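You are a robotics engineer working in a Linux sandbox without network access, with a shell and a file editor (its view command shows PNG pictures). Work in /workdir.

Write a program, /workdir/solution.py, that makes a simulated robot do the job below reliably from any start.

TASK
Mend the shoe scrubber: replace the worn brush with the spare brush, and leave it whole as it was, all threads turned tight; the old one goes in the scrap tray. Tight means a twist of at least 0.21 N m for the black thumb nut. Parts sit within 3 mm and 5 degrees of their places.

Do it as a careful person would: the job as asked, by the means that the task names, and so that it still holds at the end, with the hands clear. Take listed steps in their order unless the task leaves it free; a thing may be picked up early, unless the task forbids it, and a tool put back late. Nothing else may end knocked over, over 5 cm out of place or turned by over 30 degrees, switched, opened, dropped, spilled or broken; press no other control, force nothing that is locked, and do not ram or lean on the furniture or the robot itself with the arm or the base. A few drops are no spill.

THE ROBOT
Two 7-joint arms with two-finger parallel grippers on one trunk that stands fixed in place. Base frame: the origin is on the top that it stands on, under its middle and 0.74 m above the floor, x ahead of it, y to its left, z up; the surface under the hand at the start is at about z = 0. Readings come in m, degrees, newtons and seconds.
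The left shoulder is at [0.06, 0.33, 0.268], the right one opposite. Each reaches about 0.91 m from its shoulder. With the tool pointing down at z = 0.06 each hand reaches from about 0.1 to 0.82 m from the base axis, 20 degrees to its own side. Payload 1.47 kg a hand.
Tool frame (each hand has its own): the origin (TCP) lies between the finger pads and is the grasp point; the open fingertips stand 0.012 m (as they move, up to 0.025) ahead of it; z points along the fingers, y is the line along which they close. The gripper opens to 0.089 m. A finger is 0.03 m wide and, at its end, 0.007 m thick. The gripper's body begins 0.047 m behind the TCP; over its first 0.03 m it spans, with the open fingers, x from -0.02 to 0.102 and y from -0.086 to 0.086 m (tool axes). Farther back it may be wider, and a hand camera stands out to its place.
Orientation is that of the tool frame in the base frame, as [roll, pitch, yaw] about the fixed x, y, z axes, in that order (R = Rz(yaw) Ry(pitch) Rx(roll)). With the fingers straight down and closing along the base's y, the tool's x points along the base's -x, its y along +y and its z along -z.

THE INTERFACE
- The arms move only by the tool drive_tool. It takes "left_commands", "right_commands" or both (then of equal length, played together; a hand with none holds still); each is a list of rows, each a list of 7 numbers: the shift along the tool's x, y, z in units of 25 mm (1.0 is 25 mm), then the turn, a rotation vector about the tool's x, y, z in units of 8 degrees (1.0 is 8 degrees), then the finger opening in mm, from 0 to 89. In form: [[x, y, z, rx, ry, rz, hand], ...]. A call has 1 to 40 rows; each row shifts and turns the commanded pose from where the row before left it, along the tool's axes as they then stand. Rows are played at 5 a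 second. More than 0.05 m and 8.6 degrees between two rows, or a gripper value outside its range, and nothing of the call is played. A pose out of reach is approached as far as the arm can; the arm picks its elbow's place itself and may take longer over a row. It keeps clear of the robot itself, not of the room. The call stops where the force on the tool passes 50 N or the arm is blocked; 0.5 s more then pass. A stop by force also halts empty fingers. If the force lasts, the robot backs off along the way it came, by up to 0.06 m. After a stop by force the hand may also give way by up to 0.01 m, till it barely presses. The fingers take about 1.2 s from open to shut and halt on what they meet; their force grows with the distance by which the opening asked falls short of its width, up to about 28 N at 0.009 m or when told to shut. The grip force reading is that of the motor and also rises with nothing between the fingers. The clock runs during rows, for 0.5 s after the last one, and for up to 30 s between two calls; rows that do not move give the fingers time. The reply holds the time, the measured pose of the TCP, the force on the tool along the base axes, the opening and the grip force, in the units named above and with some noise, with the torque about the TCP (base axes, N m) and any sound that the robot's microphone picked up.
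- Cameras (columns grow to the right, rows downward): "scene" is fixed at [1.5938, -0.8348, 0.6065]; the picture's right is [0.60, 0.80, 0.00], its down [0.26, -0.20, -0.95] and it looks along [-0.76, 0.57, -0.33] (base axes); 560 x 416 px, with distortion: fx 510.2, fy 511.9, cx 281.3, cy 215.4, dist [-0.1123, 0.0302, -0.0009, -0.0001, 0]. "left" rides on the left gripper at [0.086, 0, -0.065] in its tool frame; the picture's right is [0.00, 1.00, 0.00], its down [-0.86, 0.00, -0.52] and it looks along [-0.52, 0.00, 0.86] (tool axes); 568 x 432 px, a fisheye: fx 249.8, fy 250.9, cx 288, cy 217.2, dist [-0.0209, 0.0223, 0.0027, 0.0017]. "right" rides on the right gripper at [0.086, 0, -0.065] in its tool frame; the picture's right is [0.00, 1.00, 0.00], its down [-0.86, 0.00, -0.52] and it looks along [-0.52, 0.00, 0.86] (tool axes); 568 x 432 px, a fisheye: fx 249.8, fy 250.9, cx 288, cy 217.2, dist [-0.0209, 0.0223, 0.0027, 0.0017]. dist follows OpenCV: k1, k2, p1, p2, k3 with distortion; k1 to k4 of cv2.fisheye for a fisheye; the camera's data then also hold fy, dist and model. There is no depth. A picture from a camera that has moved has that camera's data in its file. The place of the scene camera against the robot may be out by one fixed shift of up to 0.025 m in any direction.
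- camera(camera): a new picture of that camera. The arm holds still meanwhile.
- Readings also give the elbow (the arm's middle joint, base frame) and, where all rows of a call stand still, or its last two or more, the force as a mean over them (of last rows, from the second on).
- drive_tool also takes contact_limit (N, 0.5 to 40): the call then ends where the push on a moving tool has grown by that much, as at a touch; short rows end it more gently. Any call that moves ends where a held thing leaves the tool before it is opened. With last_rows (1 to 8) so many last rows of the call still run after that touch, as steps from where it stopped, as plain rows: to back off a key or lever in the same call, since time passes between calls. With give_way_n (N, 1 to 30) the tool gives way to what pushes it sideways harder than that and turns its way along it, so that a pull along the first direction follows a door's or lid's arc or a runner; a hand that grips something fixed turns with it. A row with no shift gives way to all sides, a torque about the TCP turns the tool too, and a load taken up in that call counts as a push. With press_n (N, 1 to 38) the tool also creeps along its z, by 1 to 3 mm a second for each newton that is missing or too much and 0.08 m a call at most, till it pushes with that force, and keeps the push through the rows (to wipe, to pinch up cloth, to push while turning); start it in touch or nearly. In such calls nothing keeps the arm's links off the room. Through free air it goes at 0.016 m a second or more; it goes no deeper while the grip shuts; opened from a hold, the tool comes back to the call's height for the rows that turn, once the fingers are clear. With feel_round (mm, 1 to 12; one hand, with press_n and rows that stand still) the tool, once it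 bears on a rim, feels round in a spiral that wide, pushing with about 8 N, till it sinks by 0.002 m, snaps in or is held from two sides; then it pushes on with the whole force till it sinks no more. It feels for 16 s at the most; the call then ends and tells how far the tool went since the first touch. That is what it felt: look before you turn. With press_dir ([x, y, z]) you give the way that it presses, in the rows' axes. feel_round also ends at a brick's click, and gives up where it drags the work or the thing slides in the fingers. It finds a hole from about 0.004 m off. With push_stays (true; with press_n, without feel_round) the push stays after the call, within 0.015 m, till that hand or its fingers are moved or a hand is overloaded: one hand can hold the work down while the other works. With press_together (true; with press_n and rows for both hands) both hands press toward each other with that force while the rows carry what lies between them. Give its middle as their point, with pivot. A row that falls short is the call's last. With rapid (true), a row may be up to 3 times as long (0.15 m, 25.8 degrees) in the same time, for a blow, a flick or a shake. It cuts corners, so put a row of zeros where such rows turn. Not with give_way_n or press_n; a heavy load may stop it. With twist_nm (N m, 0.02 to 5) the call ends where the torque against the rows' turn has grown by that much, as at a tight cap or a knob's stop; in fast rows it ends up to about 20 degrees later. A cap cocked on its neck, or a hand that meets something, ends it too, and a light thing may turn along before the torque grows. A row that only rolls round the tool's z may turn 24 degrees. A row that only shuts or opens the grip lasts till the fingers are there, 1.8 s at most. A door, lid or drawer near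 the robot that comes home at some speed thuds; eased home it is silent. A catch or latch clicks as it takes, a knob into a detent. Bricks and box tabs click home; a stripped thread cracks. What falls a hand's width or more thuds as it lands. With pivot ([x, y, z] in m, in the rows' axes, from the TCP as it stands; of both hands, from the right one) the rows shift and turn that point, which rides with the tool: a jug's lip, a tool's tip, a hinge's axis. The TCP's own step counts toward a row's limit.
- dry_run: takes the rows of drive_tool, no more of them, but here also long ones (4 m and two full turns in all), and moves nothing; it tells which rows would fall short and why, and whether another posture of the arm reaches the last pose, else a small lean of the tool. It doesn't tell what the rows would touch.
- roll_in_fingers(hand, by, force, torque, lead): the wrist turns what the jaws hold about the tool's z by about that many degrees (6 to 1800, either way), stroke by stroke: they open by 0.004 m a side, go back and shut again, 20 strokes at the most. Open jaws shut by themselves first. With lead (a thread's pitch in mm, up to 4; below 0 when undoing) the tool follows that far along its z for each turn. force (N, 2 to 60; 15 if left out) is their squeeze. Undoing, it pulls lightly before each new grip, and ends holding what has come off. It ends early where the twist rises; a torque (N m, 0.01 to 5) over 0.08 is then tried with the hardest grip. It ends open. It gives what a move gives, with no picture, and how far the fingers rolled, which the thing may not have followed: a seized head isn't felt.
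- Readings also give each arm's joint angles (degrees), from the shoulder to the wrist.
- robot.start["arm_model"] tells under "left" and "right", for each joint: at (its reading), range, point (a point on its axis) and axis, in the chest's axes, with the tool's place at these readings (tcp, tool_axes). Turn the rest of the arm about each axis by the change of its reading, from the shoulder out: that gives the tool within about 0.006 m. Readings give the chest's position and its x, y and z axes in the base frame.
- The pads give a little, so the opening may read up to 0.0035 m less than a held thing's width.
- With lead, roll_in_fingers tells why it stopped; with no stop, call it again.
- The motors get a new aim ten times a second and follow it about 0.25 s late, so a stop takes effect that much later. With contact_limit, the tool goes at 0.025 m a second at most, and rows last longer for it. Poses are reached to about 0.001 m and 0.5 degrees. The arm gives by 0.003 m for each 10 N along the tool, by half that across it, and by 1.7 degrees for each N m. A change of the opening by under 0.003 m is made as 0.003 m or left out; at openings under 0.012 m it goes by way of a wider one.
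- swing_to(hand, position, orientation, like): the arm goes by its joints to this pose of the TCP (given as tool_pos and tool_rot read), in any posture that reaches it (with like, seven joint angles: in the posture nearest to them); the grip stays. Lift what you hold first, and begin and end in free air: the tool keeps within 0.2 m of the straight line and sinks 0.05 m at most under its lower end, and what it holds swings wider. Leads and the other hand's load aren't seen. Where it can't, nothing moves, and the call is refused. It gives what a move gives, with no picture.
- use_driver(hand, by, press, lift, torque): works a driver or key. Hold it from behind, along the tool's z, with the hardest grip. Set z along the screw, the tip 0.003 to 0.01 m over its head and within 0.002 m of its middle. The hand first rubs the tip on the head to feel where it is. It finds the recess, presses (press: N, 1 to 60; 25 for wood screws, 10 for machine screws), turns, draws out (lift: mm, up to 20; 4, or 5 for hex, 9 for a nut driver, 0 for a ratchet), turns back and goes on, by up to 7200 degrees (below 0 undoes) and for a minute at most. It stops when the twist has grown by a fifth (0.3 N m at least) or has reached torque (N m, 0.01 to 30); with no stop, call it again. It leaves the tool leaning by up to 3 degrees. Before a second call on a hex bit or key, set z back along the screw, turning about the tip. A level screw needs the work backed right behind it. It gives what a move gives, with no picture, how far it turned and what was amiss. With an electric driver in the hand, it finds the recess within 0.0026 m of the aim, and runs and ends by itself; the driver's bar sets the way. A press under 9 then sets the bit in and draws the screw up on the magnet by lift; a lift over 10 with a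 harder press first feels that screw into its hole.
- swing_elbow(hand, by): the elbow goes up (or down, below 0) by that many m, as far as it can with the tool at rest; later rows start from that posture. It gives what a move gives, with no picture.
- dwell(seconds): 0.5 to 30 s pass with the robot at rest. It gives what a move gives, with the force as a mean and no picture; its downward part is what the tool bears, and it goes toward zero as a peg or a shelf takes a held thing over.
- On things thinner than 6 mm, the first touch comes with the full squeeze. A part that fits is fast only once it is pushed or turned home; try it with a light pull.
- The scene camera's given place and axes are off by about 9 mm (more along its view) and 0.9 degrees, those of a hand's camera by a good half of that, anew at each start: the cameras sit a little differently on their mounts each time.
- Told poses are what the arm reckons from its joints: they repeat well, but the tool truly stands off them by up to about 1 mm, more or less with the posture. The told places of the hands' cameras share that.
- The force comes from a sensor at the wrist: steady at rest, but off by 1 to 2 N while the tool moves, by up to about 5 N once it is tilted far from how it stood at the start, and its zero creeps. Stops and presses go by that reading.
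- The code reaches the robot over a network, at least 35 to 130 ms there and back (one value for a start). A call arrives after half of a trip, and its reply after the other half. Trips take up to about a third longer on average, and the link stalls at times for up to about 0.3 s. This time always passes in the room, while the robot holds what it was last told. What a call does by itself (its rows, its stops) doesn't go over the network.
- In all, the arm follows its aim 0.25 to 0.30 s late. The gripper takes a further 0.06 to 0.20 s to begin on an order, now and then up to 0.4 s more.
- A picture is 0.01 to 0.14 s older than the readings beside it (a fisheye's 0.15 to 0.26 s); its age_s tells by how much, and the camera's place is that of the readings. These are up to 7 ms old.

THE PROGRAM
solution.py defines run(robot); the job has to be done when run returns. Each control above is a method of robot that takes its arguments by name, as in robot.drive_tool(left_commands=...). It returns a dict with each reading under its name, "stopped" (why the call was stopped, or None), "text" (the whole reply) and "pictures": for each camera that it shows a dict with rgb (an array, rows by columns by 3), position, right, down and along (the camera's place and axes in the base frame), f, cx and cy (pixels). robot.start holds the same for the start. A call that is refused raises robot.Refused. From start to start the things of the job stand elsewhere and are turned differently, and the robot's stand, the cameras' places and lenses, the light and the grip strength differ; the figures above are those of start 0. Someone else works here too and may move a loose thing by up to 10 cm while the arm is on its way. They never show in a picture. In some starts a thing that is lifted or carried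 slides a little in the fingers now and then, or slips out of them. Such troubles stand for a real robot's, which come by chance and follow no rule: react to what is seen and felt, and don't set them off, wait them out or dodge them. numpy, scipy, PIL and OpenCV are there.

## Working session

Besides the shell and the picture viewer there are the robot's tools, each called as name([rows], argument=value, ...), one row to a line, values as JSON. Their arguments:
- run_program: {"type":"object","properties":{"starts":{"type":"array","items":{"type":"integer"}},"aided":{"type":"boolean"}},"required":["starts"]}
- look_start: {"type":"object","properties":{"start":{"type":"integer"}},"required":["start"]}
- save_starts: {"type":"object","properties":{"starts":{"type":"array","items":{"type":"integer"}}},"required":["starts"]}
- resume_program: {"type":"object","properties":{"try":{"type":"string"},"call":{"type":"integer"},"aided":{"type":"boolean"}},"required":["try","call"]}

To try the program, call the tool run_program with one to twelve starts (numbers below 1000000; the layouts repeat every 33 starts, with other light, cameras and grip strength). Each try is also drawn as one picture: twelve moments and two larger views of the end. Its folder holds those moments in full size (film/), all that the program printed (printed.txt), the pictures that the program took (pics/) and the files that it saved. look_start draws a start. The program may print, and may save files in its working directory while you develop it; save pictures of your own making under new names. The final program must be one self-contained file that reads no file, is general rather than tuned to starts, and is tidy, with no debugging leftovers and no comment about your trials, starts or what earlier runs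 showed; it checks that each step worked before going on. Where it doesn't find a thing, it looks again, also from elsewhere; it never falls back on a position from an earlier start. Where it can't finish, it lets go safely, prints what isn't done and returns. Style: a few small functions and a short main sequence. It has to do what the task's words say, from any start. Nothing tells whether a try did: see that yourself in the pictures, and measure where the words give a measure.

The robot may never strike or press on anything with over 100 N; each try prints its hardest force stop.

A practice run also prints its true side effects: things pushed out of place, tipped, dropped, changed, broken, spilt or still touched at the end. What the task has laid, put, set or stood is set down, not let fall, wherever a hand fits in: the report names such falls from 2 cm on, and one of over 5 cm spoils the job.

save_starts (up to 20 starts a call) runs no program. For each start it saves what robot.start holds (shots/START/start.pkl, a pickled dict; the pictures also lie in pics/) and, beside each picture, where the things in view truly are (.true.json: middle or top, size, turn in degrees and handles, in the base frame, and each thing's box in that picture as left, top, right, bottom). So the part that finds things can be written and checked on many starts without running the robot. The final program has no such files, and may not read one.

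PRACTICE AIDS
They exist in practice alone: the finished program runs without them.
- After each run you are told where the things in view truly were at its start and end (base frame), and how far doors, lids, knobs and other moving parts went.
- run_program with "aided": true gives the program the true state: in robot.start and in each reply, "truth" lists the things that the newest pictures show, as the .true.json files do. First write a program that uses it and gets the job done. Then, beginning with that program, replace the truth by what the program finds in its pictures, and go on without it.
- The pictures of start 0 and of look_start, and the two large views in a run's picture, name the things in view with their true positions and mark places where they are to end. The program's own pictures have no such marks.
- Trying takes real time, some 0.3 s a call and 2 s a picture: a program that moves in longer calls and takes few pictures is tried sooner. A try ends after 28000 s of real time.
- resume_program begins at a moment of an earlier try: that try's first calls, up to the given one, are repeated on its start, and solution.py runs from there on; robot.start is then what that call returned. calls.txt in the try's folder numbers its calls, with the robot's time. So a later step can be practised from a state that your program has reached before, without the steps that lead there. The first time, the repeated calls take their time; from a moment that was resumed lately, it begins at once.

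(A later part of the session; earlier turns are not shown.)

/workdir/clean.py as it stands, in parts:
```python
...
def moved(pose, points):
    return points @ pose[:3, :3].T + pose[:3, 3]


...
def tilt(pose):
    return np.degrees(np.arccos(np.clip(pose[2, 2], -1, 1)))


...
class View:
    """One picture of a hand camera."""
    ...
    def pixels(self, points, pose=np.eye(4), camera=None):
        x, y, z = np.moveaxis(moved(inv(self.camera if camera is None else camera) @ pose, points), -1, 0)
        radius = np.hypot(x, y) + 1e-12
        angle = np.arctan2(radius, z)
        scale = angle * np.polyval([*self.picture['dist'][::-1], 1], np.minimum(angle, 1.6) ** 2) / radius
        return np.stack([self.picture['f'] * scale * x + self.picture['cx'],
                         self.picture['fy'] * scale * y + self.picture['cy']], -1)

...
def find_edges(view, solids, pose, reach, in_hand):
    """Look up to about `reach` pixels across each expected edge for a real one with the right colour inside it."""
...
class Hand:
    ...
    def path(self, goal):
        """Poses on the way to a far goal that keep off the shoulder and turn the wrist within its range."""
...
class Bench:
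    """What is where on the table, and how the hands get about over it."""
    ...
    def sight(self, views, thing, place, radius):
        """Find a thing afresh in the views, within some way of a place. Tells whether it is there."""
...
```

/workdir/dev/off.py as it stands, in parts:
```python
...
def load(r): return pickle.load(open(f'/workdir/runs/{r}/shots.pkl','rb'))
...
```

```bash
cd /workdir; ./lg 016_start2 "DROP side brush" 75 210 | grep -v "look" | cut -c1-250
```

```text
DROP side brush tilt 0
  #200 t404 l rise<fly<set_down n9 [387.2, 230.4, 338.9] [-179.9, 0.0, -47.6] F [0.1, 0.2, -0.2] Tz 0.0 w 0.0448 
!! set_down Mishap('the side brush slipped out of the fingers')
>> take_off ['side brush']
>> take ['side brush']
   sight side brush True (384.3 223.9 96.9|87.4 -5.7 -34.7) [([0.364, 0.198, 0.072], 47.0, 90), ([0.258, 0.115, 0.052], -139.0, 0)]
  #207 t415 l fly<approach<take n8 [335.2, 223.3, 189.8] [177.7, -5.7, -35.0] F [-0.1, -0.2, 0.5] Tz 0.01 w 0.0788 
  #208 t416 l fly<approach<take n2 [335.7, 223.6, 189.9] [177.2, -5.6, -34.4] F [-0.2, 0.0, 0.1] Tz 0.01 w 0.0788 
  #209 t419 l creep<approach<take n12 [335.8, 223.3, 135.9] [177.3, -5.8, -34.7] F [0.2, 0.2, 0.4] Tz 0.01 w 0.0788 
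   fit confirm 1 (384.3 223.9 96.9|87.4 -5.7 -34.7) -> (383.8 224.4 96.9|87.4 -5.7 -35.2) share 0.41
   grasp side brush left (-40.0 -3.0 30.0|90.0 -0.0 -0.0) tipped (0.0 0.0 0.0|35.0 0.0 0.0)
  #211 t420 l take<take_off n2 [335.0, 224.0, 135.6] [177.3, -5.8, -35.2] F [0.0, 0.2, 0.4] Tz 0.01 w 0.0788 
  #212 t423 l creep<take<take_off n10 [334.4, 223.3, 92.1] [177.7, -5.8, -35.2] F [0.0, 0.1, 0.2] Tz 0.01 w 0.0788 
  #213 t424 l grip<take<take_off n1 [334.3, 223.5, 92.2] [177.7, -5.7, -35.2] F [-0.3, 0.4, 0.7] Tz 0.02 w 0.06 
  #214 t426 l creep<take<take_off n5 [334.5, 223.0, 112.6] [177.7, -5.9, -35.2] F [0.1, 0.0, -1.7] Tz 0.02 w 0.06 
  #215 t427 l rise<take<take_off n5 [334.7, 223.1, 189.4] [177.7, -5.7, -35.2] F [0.1, 2.1, 1.1] Tz 0.04 w 0.06 
>> park ['left']
>> set_down ['left', '']
  #216 t433 l fly<set_down<park n22 [188.8, 526.5, 188.9] [125.2, 0.2, 74.6] F [-0.3, 0.2, -2.1] Tz -0.01 w 0.0588 
   fit check_load 1 (181.0 570.0 165.5|35.2 0.2 74.6) -> (181.0 570.0 165.5|35.2 0.2 74.6) share 0.00
   held (39.9 -30.0 -2.1|-90.0 0.0 0.0) [([0.244, 0.525, 0.155], 100.0, 35), ([0.258, 0.115, 0.052], -139.0, 0)]
  #218 t434 l set_down<park<take_off n2 [187.8, 526.4, 189.6] [124.8, 0.1, 75.1] F [-0.3, 0.2, -1.9] Tz -0.02 w 0.0588 
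  #219 t438 l creep<set_down<park n26 [187.9, 527.4, 109.1] [124.6, -0.1, 75.0] F [-0.3, 0.5, -1.8] Tz -0.03 w 0.0588 TOUCH
!! set_down Mishap('the side brush found no footing')
>> take_off ['side brush']
>> park ['left']
>> set_down ['left', '']
  #220 t440 l rise<fly<set_down n5 [188.0, 526.8, 189.8] [124.9, -0.1, 75.0] F [-0.2, 0.3, -2.0] Tz -0.04 w 0.0588 
  #221 t444 l fly<set_down<park n13 [587.9, 528.2, 190.6] [124.9, -0.3, 75.2] F [-0.3, 0.4, -1.6] Tz -0.04 w 0.0588 
   fit check_load 1 (579.8 571.7 167.4|34.9 -0.3 75.2) -> (579.8 571.7 167.4|34.9 -0.3 75.2) share 0.00
   held (39.9 -30.0 -2.1|-90.0 0.0 0.0) [([0.644, 0.526, 0.157], 100.0, 35), ([0.258, 0.115, 0.052], -139.0, 0)]
  #223 t445 l set_down<park<take_off n2 [588.0, 526.8, 189.6] [125.1, 0.4, 75.2] F [-0.5, 0.2, -1.9] Tz -0.02 w 0.0588 
  #224 t450 l creep<set_down<park n26 [588.3, 526.4, 108.1] [124.4, -0.4, 75.1] F [0.1, 0.3, -0.9] Tz -0.03 w 0.0588 TOUCH
!! set_down Mishap('the side brush found no footing')
>> take_off ['side brush']
>> park ['left']
>> set_down ['left', '']
  #225 t452 l rise<fly<set_down n5 [589.9, 525.7, 189.0] [125.2, 0.0, 75.0] F [-0.4, 0.7, -1.9] Tz -0.08 w 0.0588 
  #226 t454 l fly<set_down<park n9 [586.2, 510.9, 190.3] [125.0, -0.4, 58.2] F [-0.2, 0.3, 0.7] Tz -0.01 w 0.0436 heard: thud | stopped in row 3 (left hand): the held thing left the tool; the commanded pose is 
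!! set_down Mishap('the side brush slipped out of the fingers')
>> take_off ['side brush']
>> take ['side brush']
  #228 t458 l swing [144.9, 650.1, 359.8] [180.0, -0.1, 75.0] None
   sight side brush False (591.2 554.9 0.0|0.0 0.0 0.0) [([0.668, 0.349, 0.032], -81.0, 97), ([0.258, 0.115, 0.052], -139.0, 0)]
   sight side brush True (384.0 262.3 95.1|-109.0 12.9 134.0) [([0.668, 0.349, 0.032], -81.0, 97), ([0.258, 0.115, 0.052], -139.0, 0)]
!! approach Mishap('the side brush is not where it was')
>> take_off ['side brush']
>> take ['side brush']
```

```bash
cd /workdir; cat dev/off.py | head -80; cat mont.py; awk '/DROP side brush/{f=1} f' runs/016_start2/log.txt | grep look | head -8
```

```text
import sys,pickle,time; sys.path.insert(0,'/workdir')
from mont import mont
exec(open('/workdir/src/a_head.py').read()); exec(open('/workdir/src/b_vision.py').read())
TR=pickle.load(open('/workdir/dev/TR.pkl','rb'))
class FH:
    def __init__(s,name): s.name=name; s.mount=np.eye(4); s.white=None; s.load=None
def load(r): return pickle.load(open(f'/workdir/runs/{r}/shots.pkl','rb'))
def views_of(r,hands=None,white_from=None):
    hands=hands or {h:FH(h) for h in('left','right')}; out=[]
    S=load(r)
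    for s in S:
        if s['cam']=='scene': out.append(None); continue
        h=hands[s['cam']]; st=s['state']; n=h.name
        if h.white is None: h.white=np.median([table_white(t['pic']) for t in S if t['cam']==n][:4],axis=0)
        h.pose=frame(*st[n+'_tool_pos'],*st[n+'_tool_rot'][::-1]); h.width=st[n+'_gripper_width']
        v=View(h,s['pic']); v.tag=s['tag']; v.state=st; out.append(v)
    return out
def show(T): return (np.round(T[:3,3]*1000,1).tolist(),np.round(Rotation.from_matrix(T[:3,:3]).as_euler('xyz',degrees=True),1).tolist())
def draw(v,solids,pose,k=2,in_hand=False,reach=2):
    im=cv2.resize(v.picture['rgb'],None,fx=k,fy=k,interpolation=cv2.INTER_CUBIC)
    e=find_edges(v,solids,pose,reach,in_hand)
    for p in v.pixels(e.points,pose): cv2.circle(im,tuple(np.round((p+.5)*k-.5).astype(int)),1,(255,0,0),-1)
    for p in e.pixels[e.found]: cv2.circle(im,tuple(np.round((p+.5)*k-.5).astype(int)),1,(0,255,255),-1)
    m=cv2.resize((v.past_fingers if in_hand else v.past_load),None,fx=k,fy=k)
    cs,_=cv2.findContours((m>.5).astype(np.uint8),cv2.RETR_LIST,cv2.CHAIN_APPROX_NONE); cv2.drawContours(im,cs,-1,(255,0,255),1)
    return im
def whole():
    s=Thing('scrubber',BASE); s.parts=[make_nut(0),make_nut(180),make_side_brush(0),make_side_brush(180),make_sole_brush('worn','brown')]; return s
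def views2(r):
    """views with each shot's own mount and load"""
    S=load(r); out=[]; wh={}
    for s in S:
        n=s['cam']; h=FH(n); st=s['state']
        if n not in wh: wh[n]=np.median([table_white(t['pic']) for t in S if t['cam']==n][:4],axis=0)
        h.white=wh[n]; h.mount=s['mount']; h.pose=frame(*st[n+'_tool_pos'],*st[n+'_tool_rot'][::-1]); h.width=st[n+'_gripper_width']
        v=View(h,s['pic']); v.tag=s['tag']; v.state=st; v.load=s['load']; v.held=s['held']; out.append(v)
    return out
def sh(T): return '(%.1f %.1f %.1f|%.1f %.1f %.1f)'%(*(T[:3,3]*1000),*Rotation.from_matrix(T[:3,:3]).as_euler('xyz',degrees=True))
import sys, pickle, cv2, numpy as np
from PIL import Image
def mont(ims,cols,out,labels=None):
    h,w=ims[0].shape[:2]
    rows=(len(ims)+cols-1)//cols
    M=np.zeros((rows*h,cols*w,3),np.uint8)
    for i,im in enumerate(ims):
        im=np.ascontiguousarray(cv2.resize(im,(w,h)))
        cv2.putText(im,str(labels[i] if labels else i),(4,16),0,0.55,(255,0,255),2)
        M[i//cols*h:(i//cols+1)*h,i%cols*w:(i%cols+1)*w]=im
    Image.fromarray(M).save(out)
if __name__=='__main__':
    S=pickle.load(open(sys.argv[1]+'/shots.pkl','rb'))
    idx=eval(sys.argv[2]) if len(sys.argv)>2 else range(len(S))
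    cols=int(sys.argv[3]) if len(sys.argv)>3 else 3
    k=float(sys.argv[4]) if len(sys.argv)>4 else 1
    box=eval(sys.argv[5]) if len(sys.argv)>5 else (0,0,568,432)
    mont([cv2.resize(S[i]['pic']['rgb'][box[1]:box[3],box[0]:box[2]],None,fx=k,fy=k,interpolation=cv2.INTER_CUBIC) for i in idx],cols,'v/a.png',[f"{i} {S[i]['tag']}" for i in idx])
  #201 t406 l fly<look_round<locate n5 [403.6, 246.1, 189.8] [179.8, 0.1, -123.8] F [-0.2, 0.4, 0.3] Tz 0.01 w 0.0448 q [4, -20, 9, 143, 4, 57, -113] 
  #202 t406 look 35 look_round
  #203 t408 l fly<look_round<locate n7 [403.9, 244.7, 189.8] [-179.8, -0.1, -13.7] F [-0.1, 0.1, 0.3] Tz 0.01 w 0.0448 q [-14, -22, 26, 143, 11, 57, -9] 
  #204 t408 look 36 look_round
  #205 t410 l fly<look_round<locate n7 [403.6, 245.6, 190.3] [-179.9, 0.1, 96.2] F [-0.1, 0.1, 0.0] Tz 0.01 w 0.0448 q [-35, -29, 45, 142, 23, 61, 91] 
  #206 t410 look 37 look_round
  #210 t419 look 38 approach
  #217 t433 look 39 set_down
```

```bash
cd /workdir; python3 mont.py runs/016_start2 "[35,36,37,38,39,40]" 3 1
```

```text
(no output)
```

View /workdir/v/a.png

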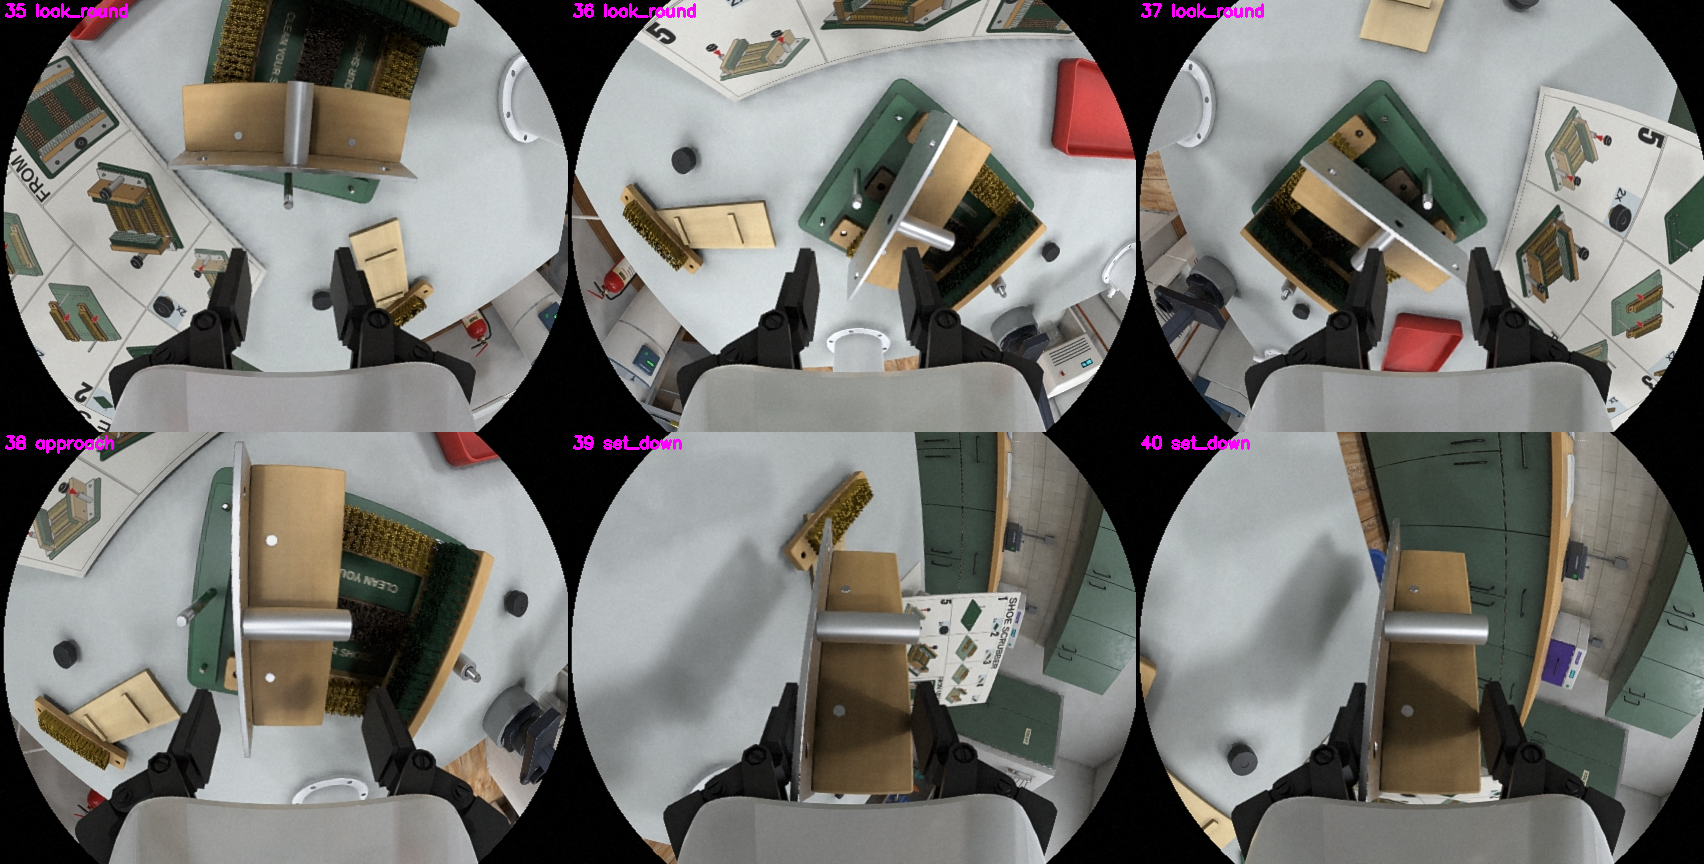

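```bash
cd /workdir; grep -E "DROP|!!|sight|grasp|held" runs/016_start4/log.txt | grep -v "sight scrubber" | awk '/DROP/{f=1} f' | cut -c1-190 | head -70
```

```text
DROP side brush tilt 24
!! set_down Mishap('the side brush slipped out of the fingers')
   sight side brush True (503.8 -194.1 13.1|-78.6 -0.3 -80.9) [([0.223, 0.123, 0.052], 90.0, 0), ([0.525, -0.192, 0.033], -171.0, 90)]
   grasp side brush right (40.0 -42.9 27.0|85.0 0.0 180.0) tipped (0.0 0.0 0.0|-40.0 0.0 0.0)
!! take Mishap('the fingers did not get round the side brush')
   sight side brush True (511.8 -193.1 18.4|-79.8 0.2 -76.0) [([0.223, 0.123, 0.052], 90.0, 0), ([0.535, -0.189, 0.033], -166.0, 90)]
   grasp side brush right (40.0 -42.9 27.0|-85.0 0.0 0.0) tipped (0.0 0.0 0.0|-40.0 0.0 0.0)
!! take Mishap('the fingers did not get round the side brush')
   sight side brush True (520.8 -189.3 13.6|-80.0 -0.2 -71.9) [([0.223, 0.123, 0.052], 90.0, 0), ([0.543, -0.186, 0.033], -162.0, 90)]
   grasp side brush right (0.0 -42.9 27.0|-85.0 0.0 0.0) tipped (0.0 0.0 0.0|-40.0 0.0 0.0)
!! take Mishap('the fingers did not get round the side brush')
   sight side brush True (517.6 -193.1 17.7|-84.1 -3.4 -72.4) [([0.223, 0.123, 0.052], 90.0, 0), ([0.543, -0.186, 0.033], -162.0, 90)]
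   grasp side brush right (-40.0 -42.9 27.0|-85.0 0.0 0.0) tipped (0.0 0.0 0.0|-40.0 0.0 0.0)
!! take Mishap('the fingers did not get round the side brush')
   sight side brush True (520.3 -191.7 52.7|89.9 0.2 104.1) [([0.223, 0.123, 0.052], 90.0, 0), ([0.551, -0.185, 0.033], -166.0, 90)]
   grasp side brush right (-40.0 -3.0 30.0|-90.0 0.0 180.0) tipped (0.0 0.0 0.0|35.0 0.0 0.0)
   held (-39.5 29.6 -3.6|-90.0 0.2 -179.8) [([0.223, 0.123, 0.052], 90.0, 0), ([0.584, -0.233, 0.181], -180.0, 35)]
   sight side brush True (587.2 -232.8 51.9|89.1 -0.2 90.7) [([0.223, 0.123, 0.052], 90.0, 0), ([0.619, -0.232, 0.033], -179.0, 90)]
   sight side brush True (587.6 -232.4 53.7|90.0 -0.5 90.7) [([0.223, 0.123, 0.052], 90.0, 0), ([0.619, -0.232, 0.033], -179.0, 90)]
   grasp side brush right (0.0 -3.0 30.0|90.0 -0.0 -0.0) tipped (0.0 0.0 0.0|35.0 0.0 0.0)
   held (-0.1 -29.9 -2.5|-90.2 -0.8 -0.1) [([0.223, 0.123, 0.052], 90.0, 0), ([0.593, -0.249, 0.18], 163.0, 35)]
   sight side brush True (591.7 -247.9 52.9|89.7 -0.1 75.1) [([0.223, 0.123, 0.052], 90.0, 0), ([0.623, -0.256, 0.033], 165.0, 90)]
   sight side brush True (592.1 -248.2 52.0|89.4 -0.1 74.7) [([0.223, 0.123, 0.052], 90.0, 0), ([0.623, -0.256, 0.033], 165.0, 90)]
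   grasp side brush right (-40.0 -3.0 30.0|90.0 -0.0 -0.0) tipped (0.0 0.0 0.0|35.0 0.0 0.0)
   held (39.5 -29.2 -3.4|-90.4 -0.6 0.2) [([0.223, 0.123, 0.052], 90.0, 0), ([0.593, -0.309, 0.181], 165.0, 36)]
   sight side brush True (595.9 -307.7 54.0|89.9 -0.6 72.6) [([0.223, 0.123, 0.052], 90.0, 0), ([0.626, -0.317, 0.033], 165.0, 90)]
   sight side brush True (596.0 -307.5 49.3|86.0 -0.1 72.6) [([0.223, 0.123, 0.052], 90.0, 0), ([0.626, -0.317, 0.033], 165.0, 90)]
   grasp side brush right (-40.0 -3.0 30.0|90.0 -0.0 -0.0) tipped (0.0 0.0 0.0|35.0 0.0 0.0)
   held (40.9 -29.4 -4.0|-89.6 -0.2 -0.2) [([0.223, 0.123, 0.052], 90.0, 0), ([0.613, -0.35, 0.183], 179.0, 39)]
   sight side brush True (614.8 -347.7 52.7|88.8 -0.4 89.2) [([0.223, 0.123, 0.052], 90.0, 0), ([0.647, -0.349, 0.033], 178.0, 90)]
   sight side brush True (615.2 -348.4 53.5|89.7 -0.2 89.1) [([0.223, 0.123, 0.052], 90.0, 0), ([0.647, -0.349, 0.033], 178.0, 90)]
   grasp side brush right (-40.0 -3.0 30.0|-90.0 0.0 180.0) tipped (0.0 0.0 0.0|35.0 0.0 0.0)
   held (-40.3 29.3 -2.2|-90.0 0.1 -180.0) [([0.223, 0.123, 0.052], 90.0, 0), ([0.58, -0.343, 0.18], -150.0, 36)]
   sight side brush True (583.2 -337.8 53.2|89.7 0.1 117.5) [([0.223, 0.123, 0.052], 90.0, 0), ([0.612, -0.324, 0.033], -153.0, 90)]
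   sight side brush True (583.3 -337.4 52.4|89.3 0.1 117.7) [([0.223, 0.123, 0.052], 90.0, 0), ([0.612, -0.324, 0.033], -153.0, 90)]
   grasp side brush right (40.0 -3.0 30.0|-90.0 0.0 180.0) tipped (0.0 0.0 0.0|35.0 0.0 0.0)
   held (38.8 29.7 -3.0|-90.7 -0.1 179.9) [([0.223, 0.123, 0.052], 90.0, 0), ([0.592, -0.281, 0.18], -165.0, 35)]
   sight side brush True (596.0 -277.1 52.0|88.8 -0.1 102.9) [([0.223, 0.123, 0.052], 90.0, 0), ([0.627, -0.271, 0.033], -167.0, 90)]
   sight side brush True (596.5 -277.7 53.0|90.1 -0.2 103.0) [([0.223, 0.123, 0.052], 90.0, 0), ([0.627, -0.271, 0.033], -167.0, 90)]
   grasp side brush right (0.0 -3.0 30.0|-90.0 0.0 180.0) tipped (0.0 0.0 0.0|35.0 0.0 0.0)
   held (-0.5 30.6 -2.9|-90.3 -0.3 179.8) [([0.223, 0.123, 0.052], 90.0, 0), ([0.58, -0.284, 0.179], -150.0, 35)]
   sight side brush True (567.4 -287.7 52.5|89.5 -0.1 118.9) [([0.223, 0.123, 0.052], 90.0, 0), ([0.596, -0.274, 0.033], -151.0, 90)]
   sight side brush True (567.6 -287.9 52.8|89.4 0.2 119.1) [([0.223, 0.123, 0.052], 90.0, 0), ([0.596, -0.274, 0.033], -151.0, 90)]
   grasp side brush right (40.0 -3.0 30.0|-90.0 0.0 180.0) tipped (0.0 0.0 0.0|35.0 0.0 0.0)
  #470 t865 r fly<set_down<park n10 [569.9, -235.7, 189.9] [-125.1, 0.3, -74.8] F [0.1, 0.2, -0.3] Tz 0.0 w 0.0435 q [-58, 9, 66, 154, -2, -32, 81] stopped in row 10 (right hand): the held t
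!! set_down Mishap('the side brush slipped out of the fingers')
   sight side brush True (549.6 -248.8 -0.6|-0.2 0.2 96.3) [([0.223, 0.123, 0.052], 90.0, 0), ([0.57, -0.247, 0.031], -174.0, 0)]
   sight side brush True (549.2 -248.4 0.0|0.0 0.0 96.3) [([0.223, 0.123, 0.052], 90.0, 0), ([0.57, -0.247, 0.031], -174.0, 0)]
   grasp side brush right (0.0 -22.0 54.0|180.0 0.0 180.0) regular
   held (-0.4 20.7 59.2|-179.9 0.6 179.7) [([0.223, 0.123, 0.052], 90.0, 0), ([0.567, -0.226, 0.162], -45.0, 0)]
   sight side brush True (580.8 -240.3 0.0|0.0 0.0 -135.2) [([0.223, 0.123, 0.052], 90.0, 0), ([0.569, -0.227, 0.031], -45.0, 0)]
   grasp side brush left (0.0 -22.0 54.0|180.0 0.0 -0.0) regular
DROP side brush tilt 56
!! set_down Mishap('the side brush slipped out of the fingers')
   sight side brush True (429.1 525.0 51.3|88.9 -0.4 -18.7) [([0.419, 0.498, 0.033], 72.0, 90), ([0.569, -0.227, 0.031], -45.0, 0)]
   grasp side brush left (0.0 -3.0 30.0|90.0 -0.0 -0.0) tipped (0.0 0.0 0.0|35.0 0.0 0.0)
   held (-1.2 -29.5 -3.0|-90.7 -0.5 0.0) [([0.409, 0.558, 0.181], 90.0, 36), ([0.569, -0.227, 0.031], -45.0, 0)]
   sight side brush True (409.6 565.8 51.0|88.7 0.1 -0.3) [([0.409, 0.537, 0.033], 90.0, 90), ([0.569, -0.227, 0.031], -45.0, 0)]
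   sight side brush True (409.3 566.1 51.9|89.4 -0.3 -0.0) [([0.409, 0.537, 0.033], 90.0, 90), ([0.569, -0.227, 0.031], -45.0, 0)]
   grasp side brush left (40.0 -3.0 30.0|90.0 -0.0 -0.0) tipped (0.0 0.0 0.0|35.0 0.0 0.0)
   held (-40.1 -29.2 0.5|-90.8 1.0 0.4) [([0.439, 0.558, 0.18], 90.0, 36), ([0.569, -0.227, 0.031], -45.0, 0)]
   sight side brush True (439.4 552.9 51.2|88.3 -0.1 -0.5) [([0.439, 0.524, 0.033], 90.0, 90), ([0.569, -0.227, 0.031], -45.0, 0)]
   sight side brush True (440.0 553.2 51.4|89.6 -0.1 -0.4) [([0.439, 0.524, 0.033], 90.0, 90), ([0.569, -0.227, 0.031], -45.0, 0)]
   grasp side brush left (-40.0 -3.0 30.0|90.0 -0.0 -0.0) tipped (0.0 0.0 0.0|35.0 0.0 0.0)
   held (40.0 -28.9 -2.4|-91.1 -0.6 -0.4) [([0.4, 0.557, 0.182], 90.0, 36), ([0.569, -0.227, 0.031], -45.0, 0)]
   sight side brush True (397.1 573.2 36.9|67.9 -1.4 -0.2) [([0.398, 0.541, 0.032], 90.0, 64), ([0.569, -0.227, 0.031], -45.0, 0)]
   sight side brush True (399.7 574.0 33.0|65.2 1.1 0.8) [([0.398, 0.541, 0.032], 90.0, 64), ([0.569, -0.227, 0.031], -45.0, 0)]
   grasp side brush left (40.0 -3.0 30.0|90.0 -0.0 -0.0) tipped (0.0 0.0 0.0|35.0 0.0 0.0)
  #615 t1121 l rise<take<take_off n7 [439.9, 545.7, 152.9] [155.2, 1.5, 1.5] F [-0.6, -0.2, -0.3] Tz 0.07 w 0.0435 q [-31, 11, -8, 116, 21, 71, -48] stopped in row 5 (left hand): the held th
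!! take Mishap('the side brush slipped out of the fingers')
```

```bash
cd /workdir; grep -E "DROP|!!|sight|grasp|held" runs/016_start3/log.txt | grep -v "sight scrubber" | awk '/DROP/{f=1} f' | cut -c1-190 | head -30
```

```text
DROP worn brush tilt 56
!! scrap Mishap('the worn brush slipped out of the fingers')
   sight worn brush False (283.4 -143.5 0.0|0.0 0.0 0.0) [([0.102, -0.09, 0.016], -109.0, 0)]
   sight worn brush True (101.2 -88.1 1.1|20.1 0.0 69.7) [([0.102, -0.09, 0.016], -109.0, 0)]
!! approach Mishap('the worn brush is not where it was')
   sight worn brush True (102.0 -90.9 0.9|-1.0 -0.1 69.8) [([0.102, -0.09, 0.016], -109.0, 0)]
   sight worn brush True (102.7 -91.4 0.0|0.0 0.0 69.7) [([0.102, -0.09, 0.016], -109.0, 0)]
   grasp worn brush right (-15.0 0.0 27.0|180.0 0.0 -0.0) regular
   sight scrap tray True (397.7 -178.0 0.0|0.0 0.0 70.9) [([0.397, -0.179, 0.018], -109.0, 0)]
   held (14.8 0.6 26.8|179.8 -0.6 0.5) [([0.397, -0.177, 0.178], -109.0, 0)]
   sight scrap tray True (396.9 -178.9 0.0|0.0 0.0 71.4) [([0.397, -0.179, 0.018], -109.0, 0)]
   sight worn brush True (397.8 -177.9 4.0|0.0 0.0 70.6) [([0.398, -0.176, 0.02], -109.0, 0)]
   sight spare brush True (388.5 506.1 13.8|-5.2 4.9 52.9) [([0.388, 0.509, 0.03], 53.0, 8)]
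   grasp spare brush left (-15.0 0.0 27.0|180.0 0.0 -0.0) regular
   held (14.5 -0.3 26.0|180.0 -0.2 -0.3) [([0.289, 0.125, 0.178], -78.0, 1)]
   held (14.8 -0.7 25.8|-179.9 -0.3 -0.3) [([0.289, 0.125, 0.058], -78.0, 0)]
!! put_on Trouble('probe ends')
```

```bash
cd /workdir; ./lg 016_start2 "DROP thumb" 48 260 | grep -v "look" | cut -c1-260
```

```text
DROP thumb nut tilt 8
  #129 t282 l fly<set_down<park n26 [170.1, 56.1, 190.3] [179.9, 0.0, -81.4] F [0.0, 0.2, 0.3] Tz 0.02 w 0.0192 
!! set_down Mishap('the thumb nut slipped out of the fingers')
>> take_off ['thumb nut']
>> take ['thumb nut']
   sight thumb nut True (213.2 74.7 18.2|-179.1 -2.3 -0.0) [([0.48, 0.449, 0.011], -9.0, 0), ([0.214, 0.074, 0.011], -75.0, 180)]
  #136 t293 l fly<approach<take n13 [209.5, 72.8, 189.9] [-179.2, 32.0, -150.0] F [-0.4, 0.4, 0.0] Tz -0.04 w 0.0504 
  #137 t294 l fly<approach<take n2 [210.4, 73.6, 189.6] [-179.4, 32.5, -149.4] F [-0.1, 0.3, 0.4] Tz -0.02 w 0.05 
  #138 t300 l creep<approach<take n25 [209.5, 72.6, 72.3] [-179.9, 32.4, -149.7] F [-0.3, 0.4, 0.4] Tz -0.03 w 0.05 
   fit confirm 1 (213.2 74.7 18.2|-179.1 -2.3 -0.0) -> (214.2 74.4 18.2|-179.1 -2.3 -1.0) share 0.65
   grasp thumb nut left (-2.7 1.5 -8.3|0.0 -30.0 150.0) tipped (0.0 0.0 0.0|99.9 59.6 -81.4)
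  #140 t301 l take<take_off n2 [210.7, 72.8, 71.3] [-179.3, 32.5, -150.7] F [-0.2, 0.1, 0.5] Tz 0.0 w 0.0504 
  #141 t303 l creep<take<take_off n10 [211.0, 72.7, 36.7] [-179.4, 32.5, -150.7] F [-0.5, 0.3, 0.8] Tz -0.02 w 0.0504 TOUCH
  #142 t304 l take<take_off n2 [210.9, 72.9, 38.7] [-179.4, 32.5, -150.7] F [-0.4, 0.2, 0.1] Tz -0.03 w 0.0504 
  #143 t305 l grip<take<take_off n1 [211.0, 72.8, 38.7] [-179.3, 32.5, -150.7] F [-0.4, 0.2, 0.2] Tz -0.03 w 0.0504 
  #144 t306 l take<take_off n4 [210.8, 72.8, 83.9] [-179.3, 32.5, -150.7] F [-0.3, 0.4, 0.4] Tz -0.04 w 0.05 
!! take Mishap('the fingers did not get round the thumb nut')
>> take_off ['thumb nut']
>> take ['thumb nut']
   sight thumb nut True (214.1 74.9 19.2|-177.7 0.2 179.1) [([0.48, 0.449, 0.011], -9.0, 0), ([0.214, 0.074, 0.011], -75.0, 180)]
  #152 t319 l fly<approach<take n13 [210.7, 75.3, 189.9] [-177.5, 29.1, -150.1] F [-0.5, 0.3, 0.5] Tz -0.03 w 0.0504 
  #153 t320 l fly<approach<take n2 [210.5, 75.3, 190.2] [-177.6, 29.1, -149.5] F [-0.3, 0.3, 0.0] Tz -0.02 w 0.0504 
  #154 t326 l creep<approach<take n25 [209.7, 76.5, 70.9] [-177.7, 29.1, -150.0] F [-0.1, 0.0, 0.4] Tz 0.0 w 0.05 
   fit confirm 1 (214.1 74.9 19.2|-177.7 0.2 179.1) -> (213.3 74.5 19.2|-177.7 0.2 179.6) share 0.68
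   grasp thumb nut left (2.7 -1.5 -8.3|0.0 -30.0 -30.0) tipped (0.0 0.0 0.0|-99.9 -59.6 98.6)
  #156 t327 l take<take_off n2 [210.1, 74.3, 72.9] [-177.7, 29.1, -149.5] F [-0.3, 0.4, 0.1] Tz -0.03 w 0.0504 
  #157 t330 l creep<take<take_off n11 [210.6, 73.7, 35.0] [-177.6, 28.7, -148.9] F [-0.4, -0.2, 1.0] Tz -0.02 w 0.05 TOUCH
  #158 t330 l take<take_off n2 [210.6, 73.9, 36.7] [-177.6, 28.7, -148.9] F [-0.3, 0.2, 0.3] Tz -0.02 w 0.05 
  #159 t332 l grip<take<take_off n1 [210.6, 73.6, 37.0] [-177.3, 28.7, -148.8] F [0.0, 0.6, 1.1] Tz -0.02 w 0.0308 
  #160 t334 l creep<take<take_off n6 [210.2, 73.3, 56.5] [-177.3, 28.7, -148.8] F [0.1, 0.4, -0.2] Tz -0.02 w 0.0308 
  #161 t335 l rise<take<take_off n7 [209.9, 73.3, 151.1] [-177.1, 28.6, -148.8] F [-0.2, 0.7, 0.0] Tz -0.05 w 0.0152 stopped in row 5 (left hand): the held thing left the tool; the commanded pose is now the measured one
!! take Mishap('the thumb nut slipped out of the fingers')
>> take_off ['thumb nut']
```

```bash
cd /workdir; ./lg 016_start4 "DROP side brush tilt 56" 400 260 | grep -B8 -A3 -E '!!' | grep -v "look" | cut -c1-200 | sed -n 14,75p
```

```text
!! take Mishap('the side brush slipped out of the fingers')
>> take_off ['side brush']
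>> take ['side brush']
--
   sight side brush True (392.6 570.5 54.5|75.9 -13.4 4.6) [([0.399, 0.528, 0.032], 91.0, 64), ([0.569, -0.227, 0.031], -45.0, 0)]
  #623 t1132 l fly<approach<take n10 [432.8, 554.3, 189.4] [165.7, -13.4, 4.7] F [-0.2, -0.3, -0.4] Tz 0.04 w 0.0787 
  #624 t1133 l fly<approach<take n2 [432.6, 554.2, 190.2] [165.7, -13.4, 4.8] F [-0.6, -0.3, -0.5] Tz 0.06 w 0.0787 
  #625 t1137 l creep<approach<take n17 [432.4, 555.2, 111.6] [166.2, -13.4, 4.6] F [-0.6, -0.3, -0.3] Tz 0.05 w 0.0787 
   fit confirm 1 (392.6 570.5 54.5|75.9 -13.4 4.6) -> (389.6 570.4 54.5|75.9 -13.4 3.3) share 0.26
!! approach Mishap('the side brush has been moved')
>> take_off ['side brush']
>> take ['side brush']
--
>> park ['left']
>> set_down ['left', '']
  #673 t1217 l fly<set_down<park n8 [420.0, 570.4, 189.5] [125.1, 0.0, -0.3] F [-0.3, -0.1, -2.8] Tz 0.09 w 0.0621 
   fit check_load 1 (420.1 590.2 166.7|35.1 0.0 -0.3) -> (421.1 589.5 166.9|34.2 0.3 -0.7) share 0.74
   held (1.0 -29.4 -2.7|-90.9 -0.6 -0.0) [([0.421, 0.558, 0.18], 89.0, 36), ([0.569, -0.227, 0.031], -45.0, 0)]
  #675 t1218 l set_down<park<take_off n2 [419.1, 570.7, 190.1] [125.8, -0.5, 0.7] F [-0.6, -0.2, -2.6] Tz 0.13 w 0.0621 
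  #676 t1222 l creep<set_down<park n27 [420.1, 570.3, 113.0] [125.7, -0.5, 0.7] F [-0.5, -0.3, -0.3] Tz 0.12 w 0.0435 stopped in row 17 (left hand): the held thing left the tool; the commanded pose is
!! set_down Mishap('the side brush slipped out of the fingers')
>> take_off ['side brush']
>> take ['side brush']
--
   fit confirm 1 (414.5 544.4 13.4|-74.9 0.3 179.3) -> (414.4 545.3 13.4|-74.9 0.3 179.2) share 0.41
   grasp side brush left (-40.0 -42.9 27.0|85.0 0.0 180.0) tipped (0.0 0.0 0.0|-40.0 0.0 0.0)
  #748 t1338 l take<take_off n2 [454.6, 545.3, 104.3] [160.0, 0.0, -0.8] F [-0.6, -0.5, -0.3] Tz 0.05 w 0.0776 
  #749 t1341 l creep<take<take_off n10 [453.2, 529.7, 61.8] [160.0, -0.5, -0.8] F [-0.7, -0.4, -0.1] Tz 0.06 w 0.0776 
  #750 t1342 l grip<take<take_off n1 [453.2, 529.9, 61.8] [160.0, -0.5, -0.8] F [-0.2, 0.2, -0.3] Tz 0.04 w 0.0429 
  #751 t1344 l grip<take<take_off n1 [453.2, 529.9, 61.8] [160.0, -0.5, -0.8] F [-0.3, -0.4, -0.1] Tz 0.05 w 0.0776 
  #752 t1345 l take<take_off n4 [453.0, 545.4, 103.9] [160.0, -0.5, -0.8] F [-0.5, -0.4, -0.3] Tz 0.05 w 0.0776 
!! take Mishap('the fingers did not get round the side brush')
>> take_off ['side brush']
>> take ['side brush']
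```

```bash
cd /workdir; cat > dev/sg.py <<'EOF'
"""offline replay of any-stance sightings"""
import sys,pickle,time,glob; sys.path.insert(0,'/workdir')
from mont import mont
exec(''.join(open(f'/workdir/src/{f}.py').read() for f in('a_head','b_vision','c_hand','d_job')))
def sh(T): return '(%.0f %.0f %.0f|%.0f %.0f %.0f)'%(*(T[:3,3]*1000),*Rotation.from_matrix(T[:3,:3]).as_euler('xyz',degrees=True))
def _all(b): return [b.stand,b.leaflet,b.scrubber,b.tray,b.worn,b.spare,*b.nuts,*b.side_brushes]
CEN={'thumb nut':(0,0,.0105),'side brush':(0,-.019,.031),'worn brush':(0,0,.016),'spare brush':(0,0,.016)}
_c={}
class Rb: pass
def cases(pattern,level=False):
    for d in sorted(glob.glob(f'/workdir/runs/{pattern}')):
        try: G=pickle.load(open(d+'/sights.pkl','rb'))
        except Exception: continue
        for k,g in enumerate(G):
            if g['level']==level and 'index' in g: yield d,k,g
def setup(d,g):
    if d not in _c: _c.clear(); _c[d]=pickle.load(open(d+'/shots.pkl','rb'))
    S=_c[d]; r=Rb(); first={n:next(s for s in S if s['cam']==n) for n in('left','right')}
    r.start={**first['left']['state'],'pictures':{n:first[n]['pic'] for n in first}}
    b=Bench(r); A=_all(b)
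    for t,p in zip(A,g['state']['poses']): t.pose=p
    b.scrubber.parts=[A[i] for i in g['state']['parts']]
    views=[]
    for s in S[g['last']-g['n']:g['last']]:
        h=[h for h in b.hands if h.name==s['cam']][0]; h.readings=s['state']; h.mount=s['mount']
        views.append(View(h,s['pic']))
    t=A[g['index']]; t.level=g['level']
    return b,t,views
def err(t,g):
    c=moved(t.pose,np.array(CEN[t.name],float))
    if not g['truth']: return (np.nan,np.nan)
    tr=min(g['truth'],key=lambda x:norm(np.array(x[0])-c))
    return norm(np.array(tr[0])-c)*1000,tilt(t.pose)-(tr[2] or 0)
def draw(v,solids,pose,k=1,reach=2):
    im=cv2.resize(v.picture['rgb'],None,fx=k,fy=k,interpolation=cv2.INTER_CUBIC)
    e=find_edges(v,solids,pose,reach,False)
    for p in v.pixels(e.points,pose): cv2.circle(im,tuple(np.round((p+.5)*k-.5).astype(int)),1,(255,0,0),-1)
    for p in e.pixels[e.found]: cv2.circle(im,tuple(np.round((p+.5)*k-.5).astype(int)),1,(0,255,255),-1)
    return im
if __name__=='__main__':
    for d,k,g in cases(sys.argv[1]):
        if len(sys.argv)>2 and sys.argv[2] not in g['name']: continue
        b,t,views=setup(d,g); t0=time.time()
        ok=b.sight(views,t,g['place'],g['radius']); e=err(t,g)
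        near=min((norm(np.array(x[0][:2])-g['place'][:2,3]) for x in g['truth']),default=9)
        bad=(ok and (e[0]>6 or abs(e[1])>8)) or (not ok and near<g['radius'])
        print(d.split('/')[-1],k,g['name'],'r%.1f'%g['radius'],'d%.2f'%near,ok,sh(t.pose) if ok else '','err %.0f mm %.0f deg'%e if ok else '','%.0fs'%(time.time()-t0),'BAD' if bad else '',flush=True)
EOF
time python3 dev/sg.py "016_start[23]"
```

```text
016_start2 3 thumb nut r0.1 d0.05 True (213 75 18|179 2 -180) err 3 mm -2 deg 1s 
016_start2 4 thumb nut r0.1 d0.00 True (214 75 19|178 -0 -1) err 2 mm -2 deg 1s 
016_start2 5 thumb nut r0.1 d0.12 True (207 -44 -0|0 1 -0) err 1 mm 1 deg 1s 
016_start2 9 side brush r0.1 d0.06 True (383 223 94|88 -3 -36) err 4 mm -2 deg 2s 
016_start2 10 side brush r0.1 d0.22 False   2s 
016_start2 11 side brush r0.3 d0.22 True (384 262 96|-108 13 134) err 168 mm 107 deg 3s BAD
016_start2 12 side brush r0.1 d0.19 True (319 161 13|-14 -6 -44) err 65 mm 15 deg 2s BAD
016_start2 13 side brush r0.3 d0.19 True (404 456 52|91 1 -100) err 315 mm -6 deg 2s BAD
016_start2 14 side brush r0.1 d0.29 False   2s 
016_start2 15 side brush r0.3 d0.29 True (315 178 36|-105 3 138) err 51 mm 105 deg 2s BAD
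016_start2 16 side brush r0.1 d0.08 False   2s BAD
016_start2 17 side brush r0.3 d0.08 True (2 -118 128|78 4 95) err 326 mm 78 deg 3s BAD
016_start3 9 worn brush r0.1 d0.19 False   1s 
016_start3 10 worn brush r0.3 d0.19 True (101 -88 1|20 -0 70) err 4 mm 20 deg 2s BAD
016_start3 11 worn brush r0.1 d0.00 True (102 -91 1|-1 -0 70) err 1 mm 1 deg 1s 
016_start3 16 spare brush r0.1 d0.01 True (388 506 14|-5 5 53) err 1 mm -1 deg 1s 
real	0m29.693s
user	0m29.502s
sys	0m0.262s
```

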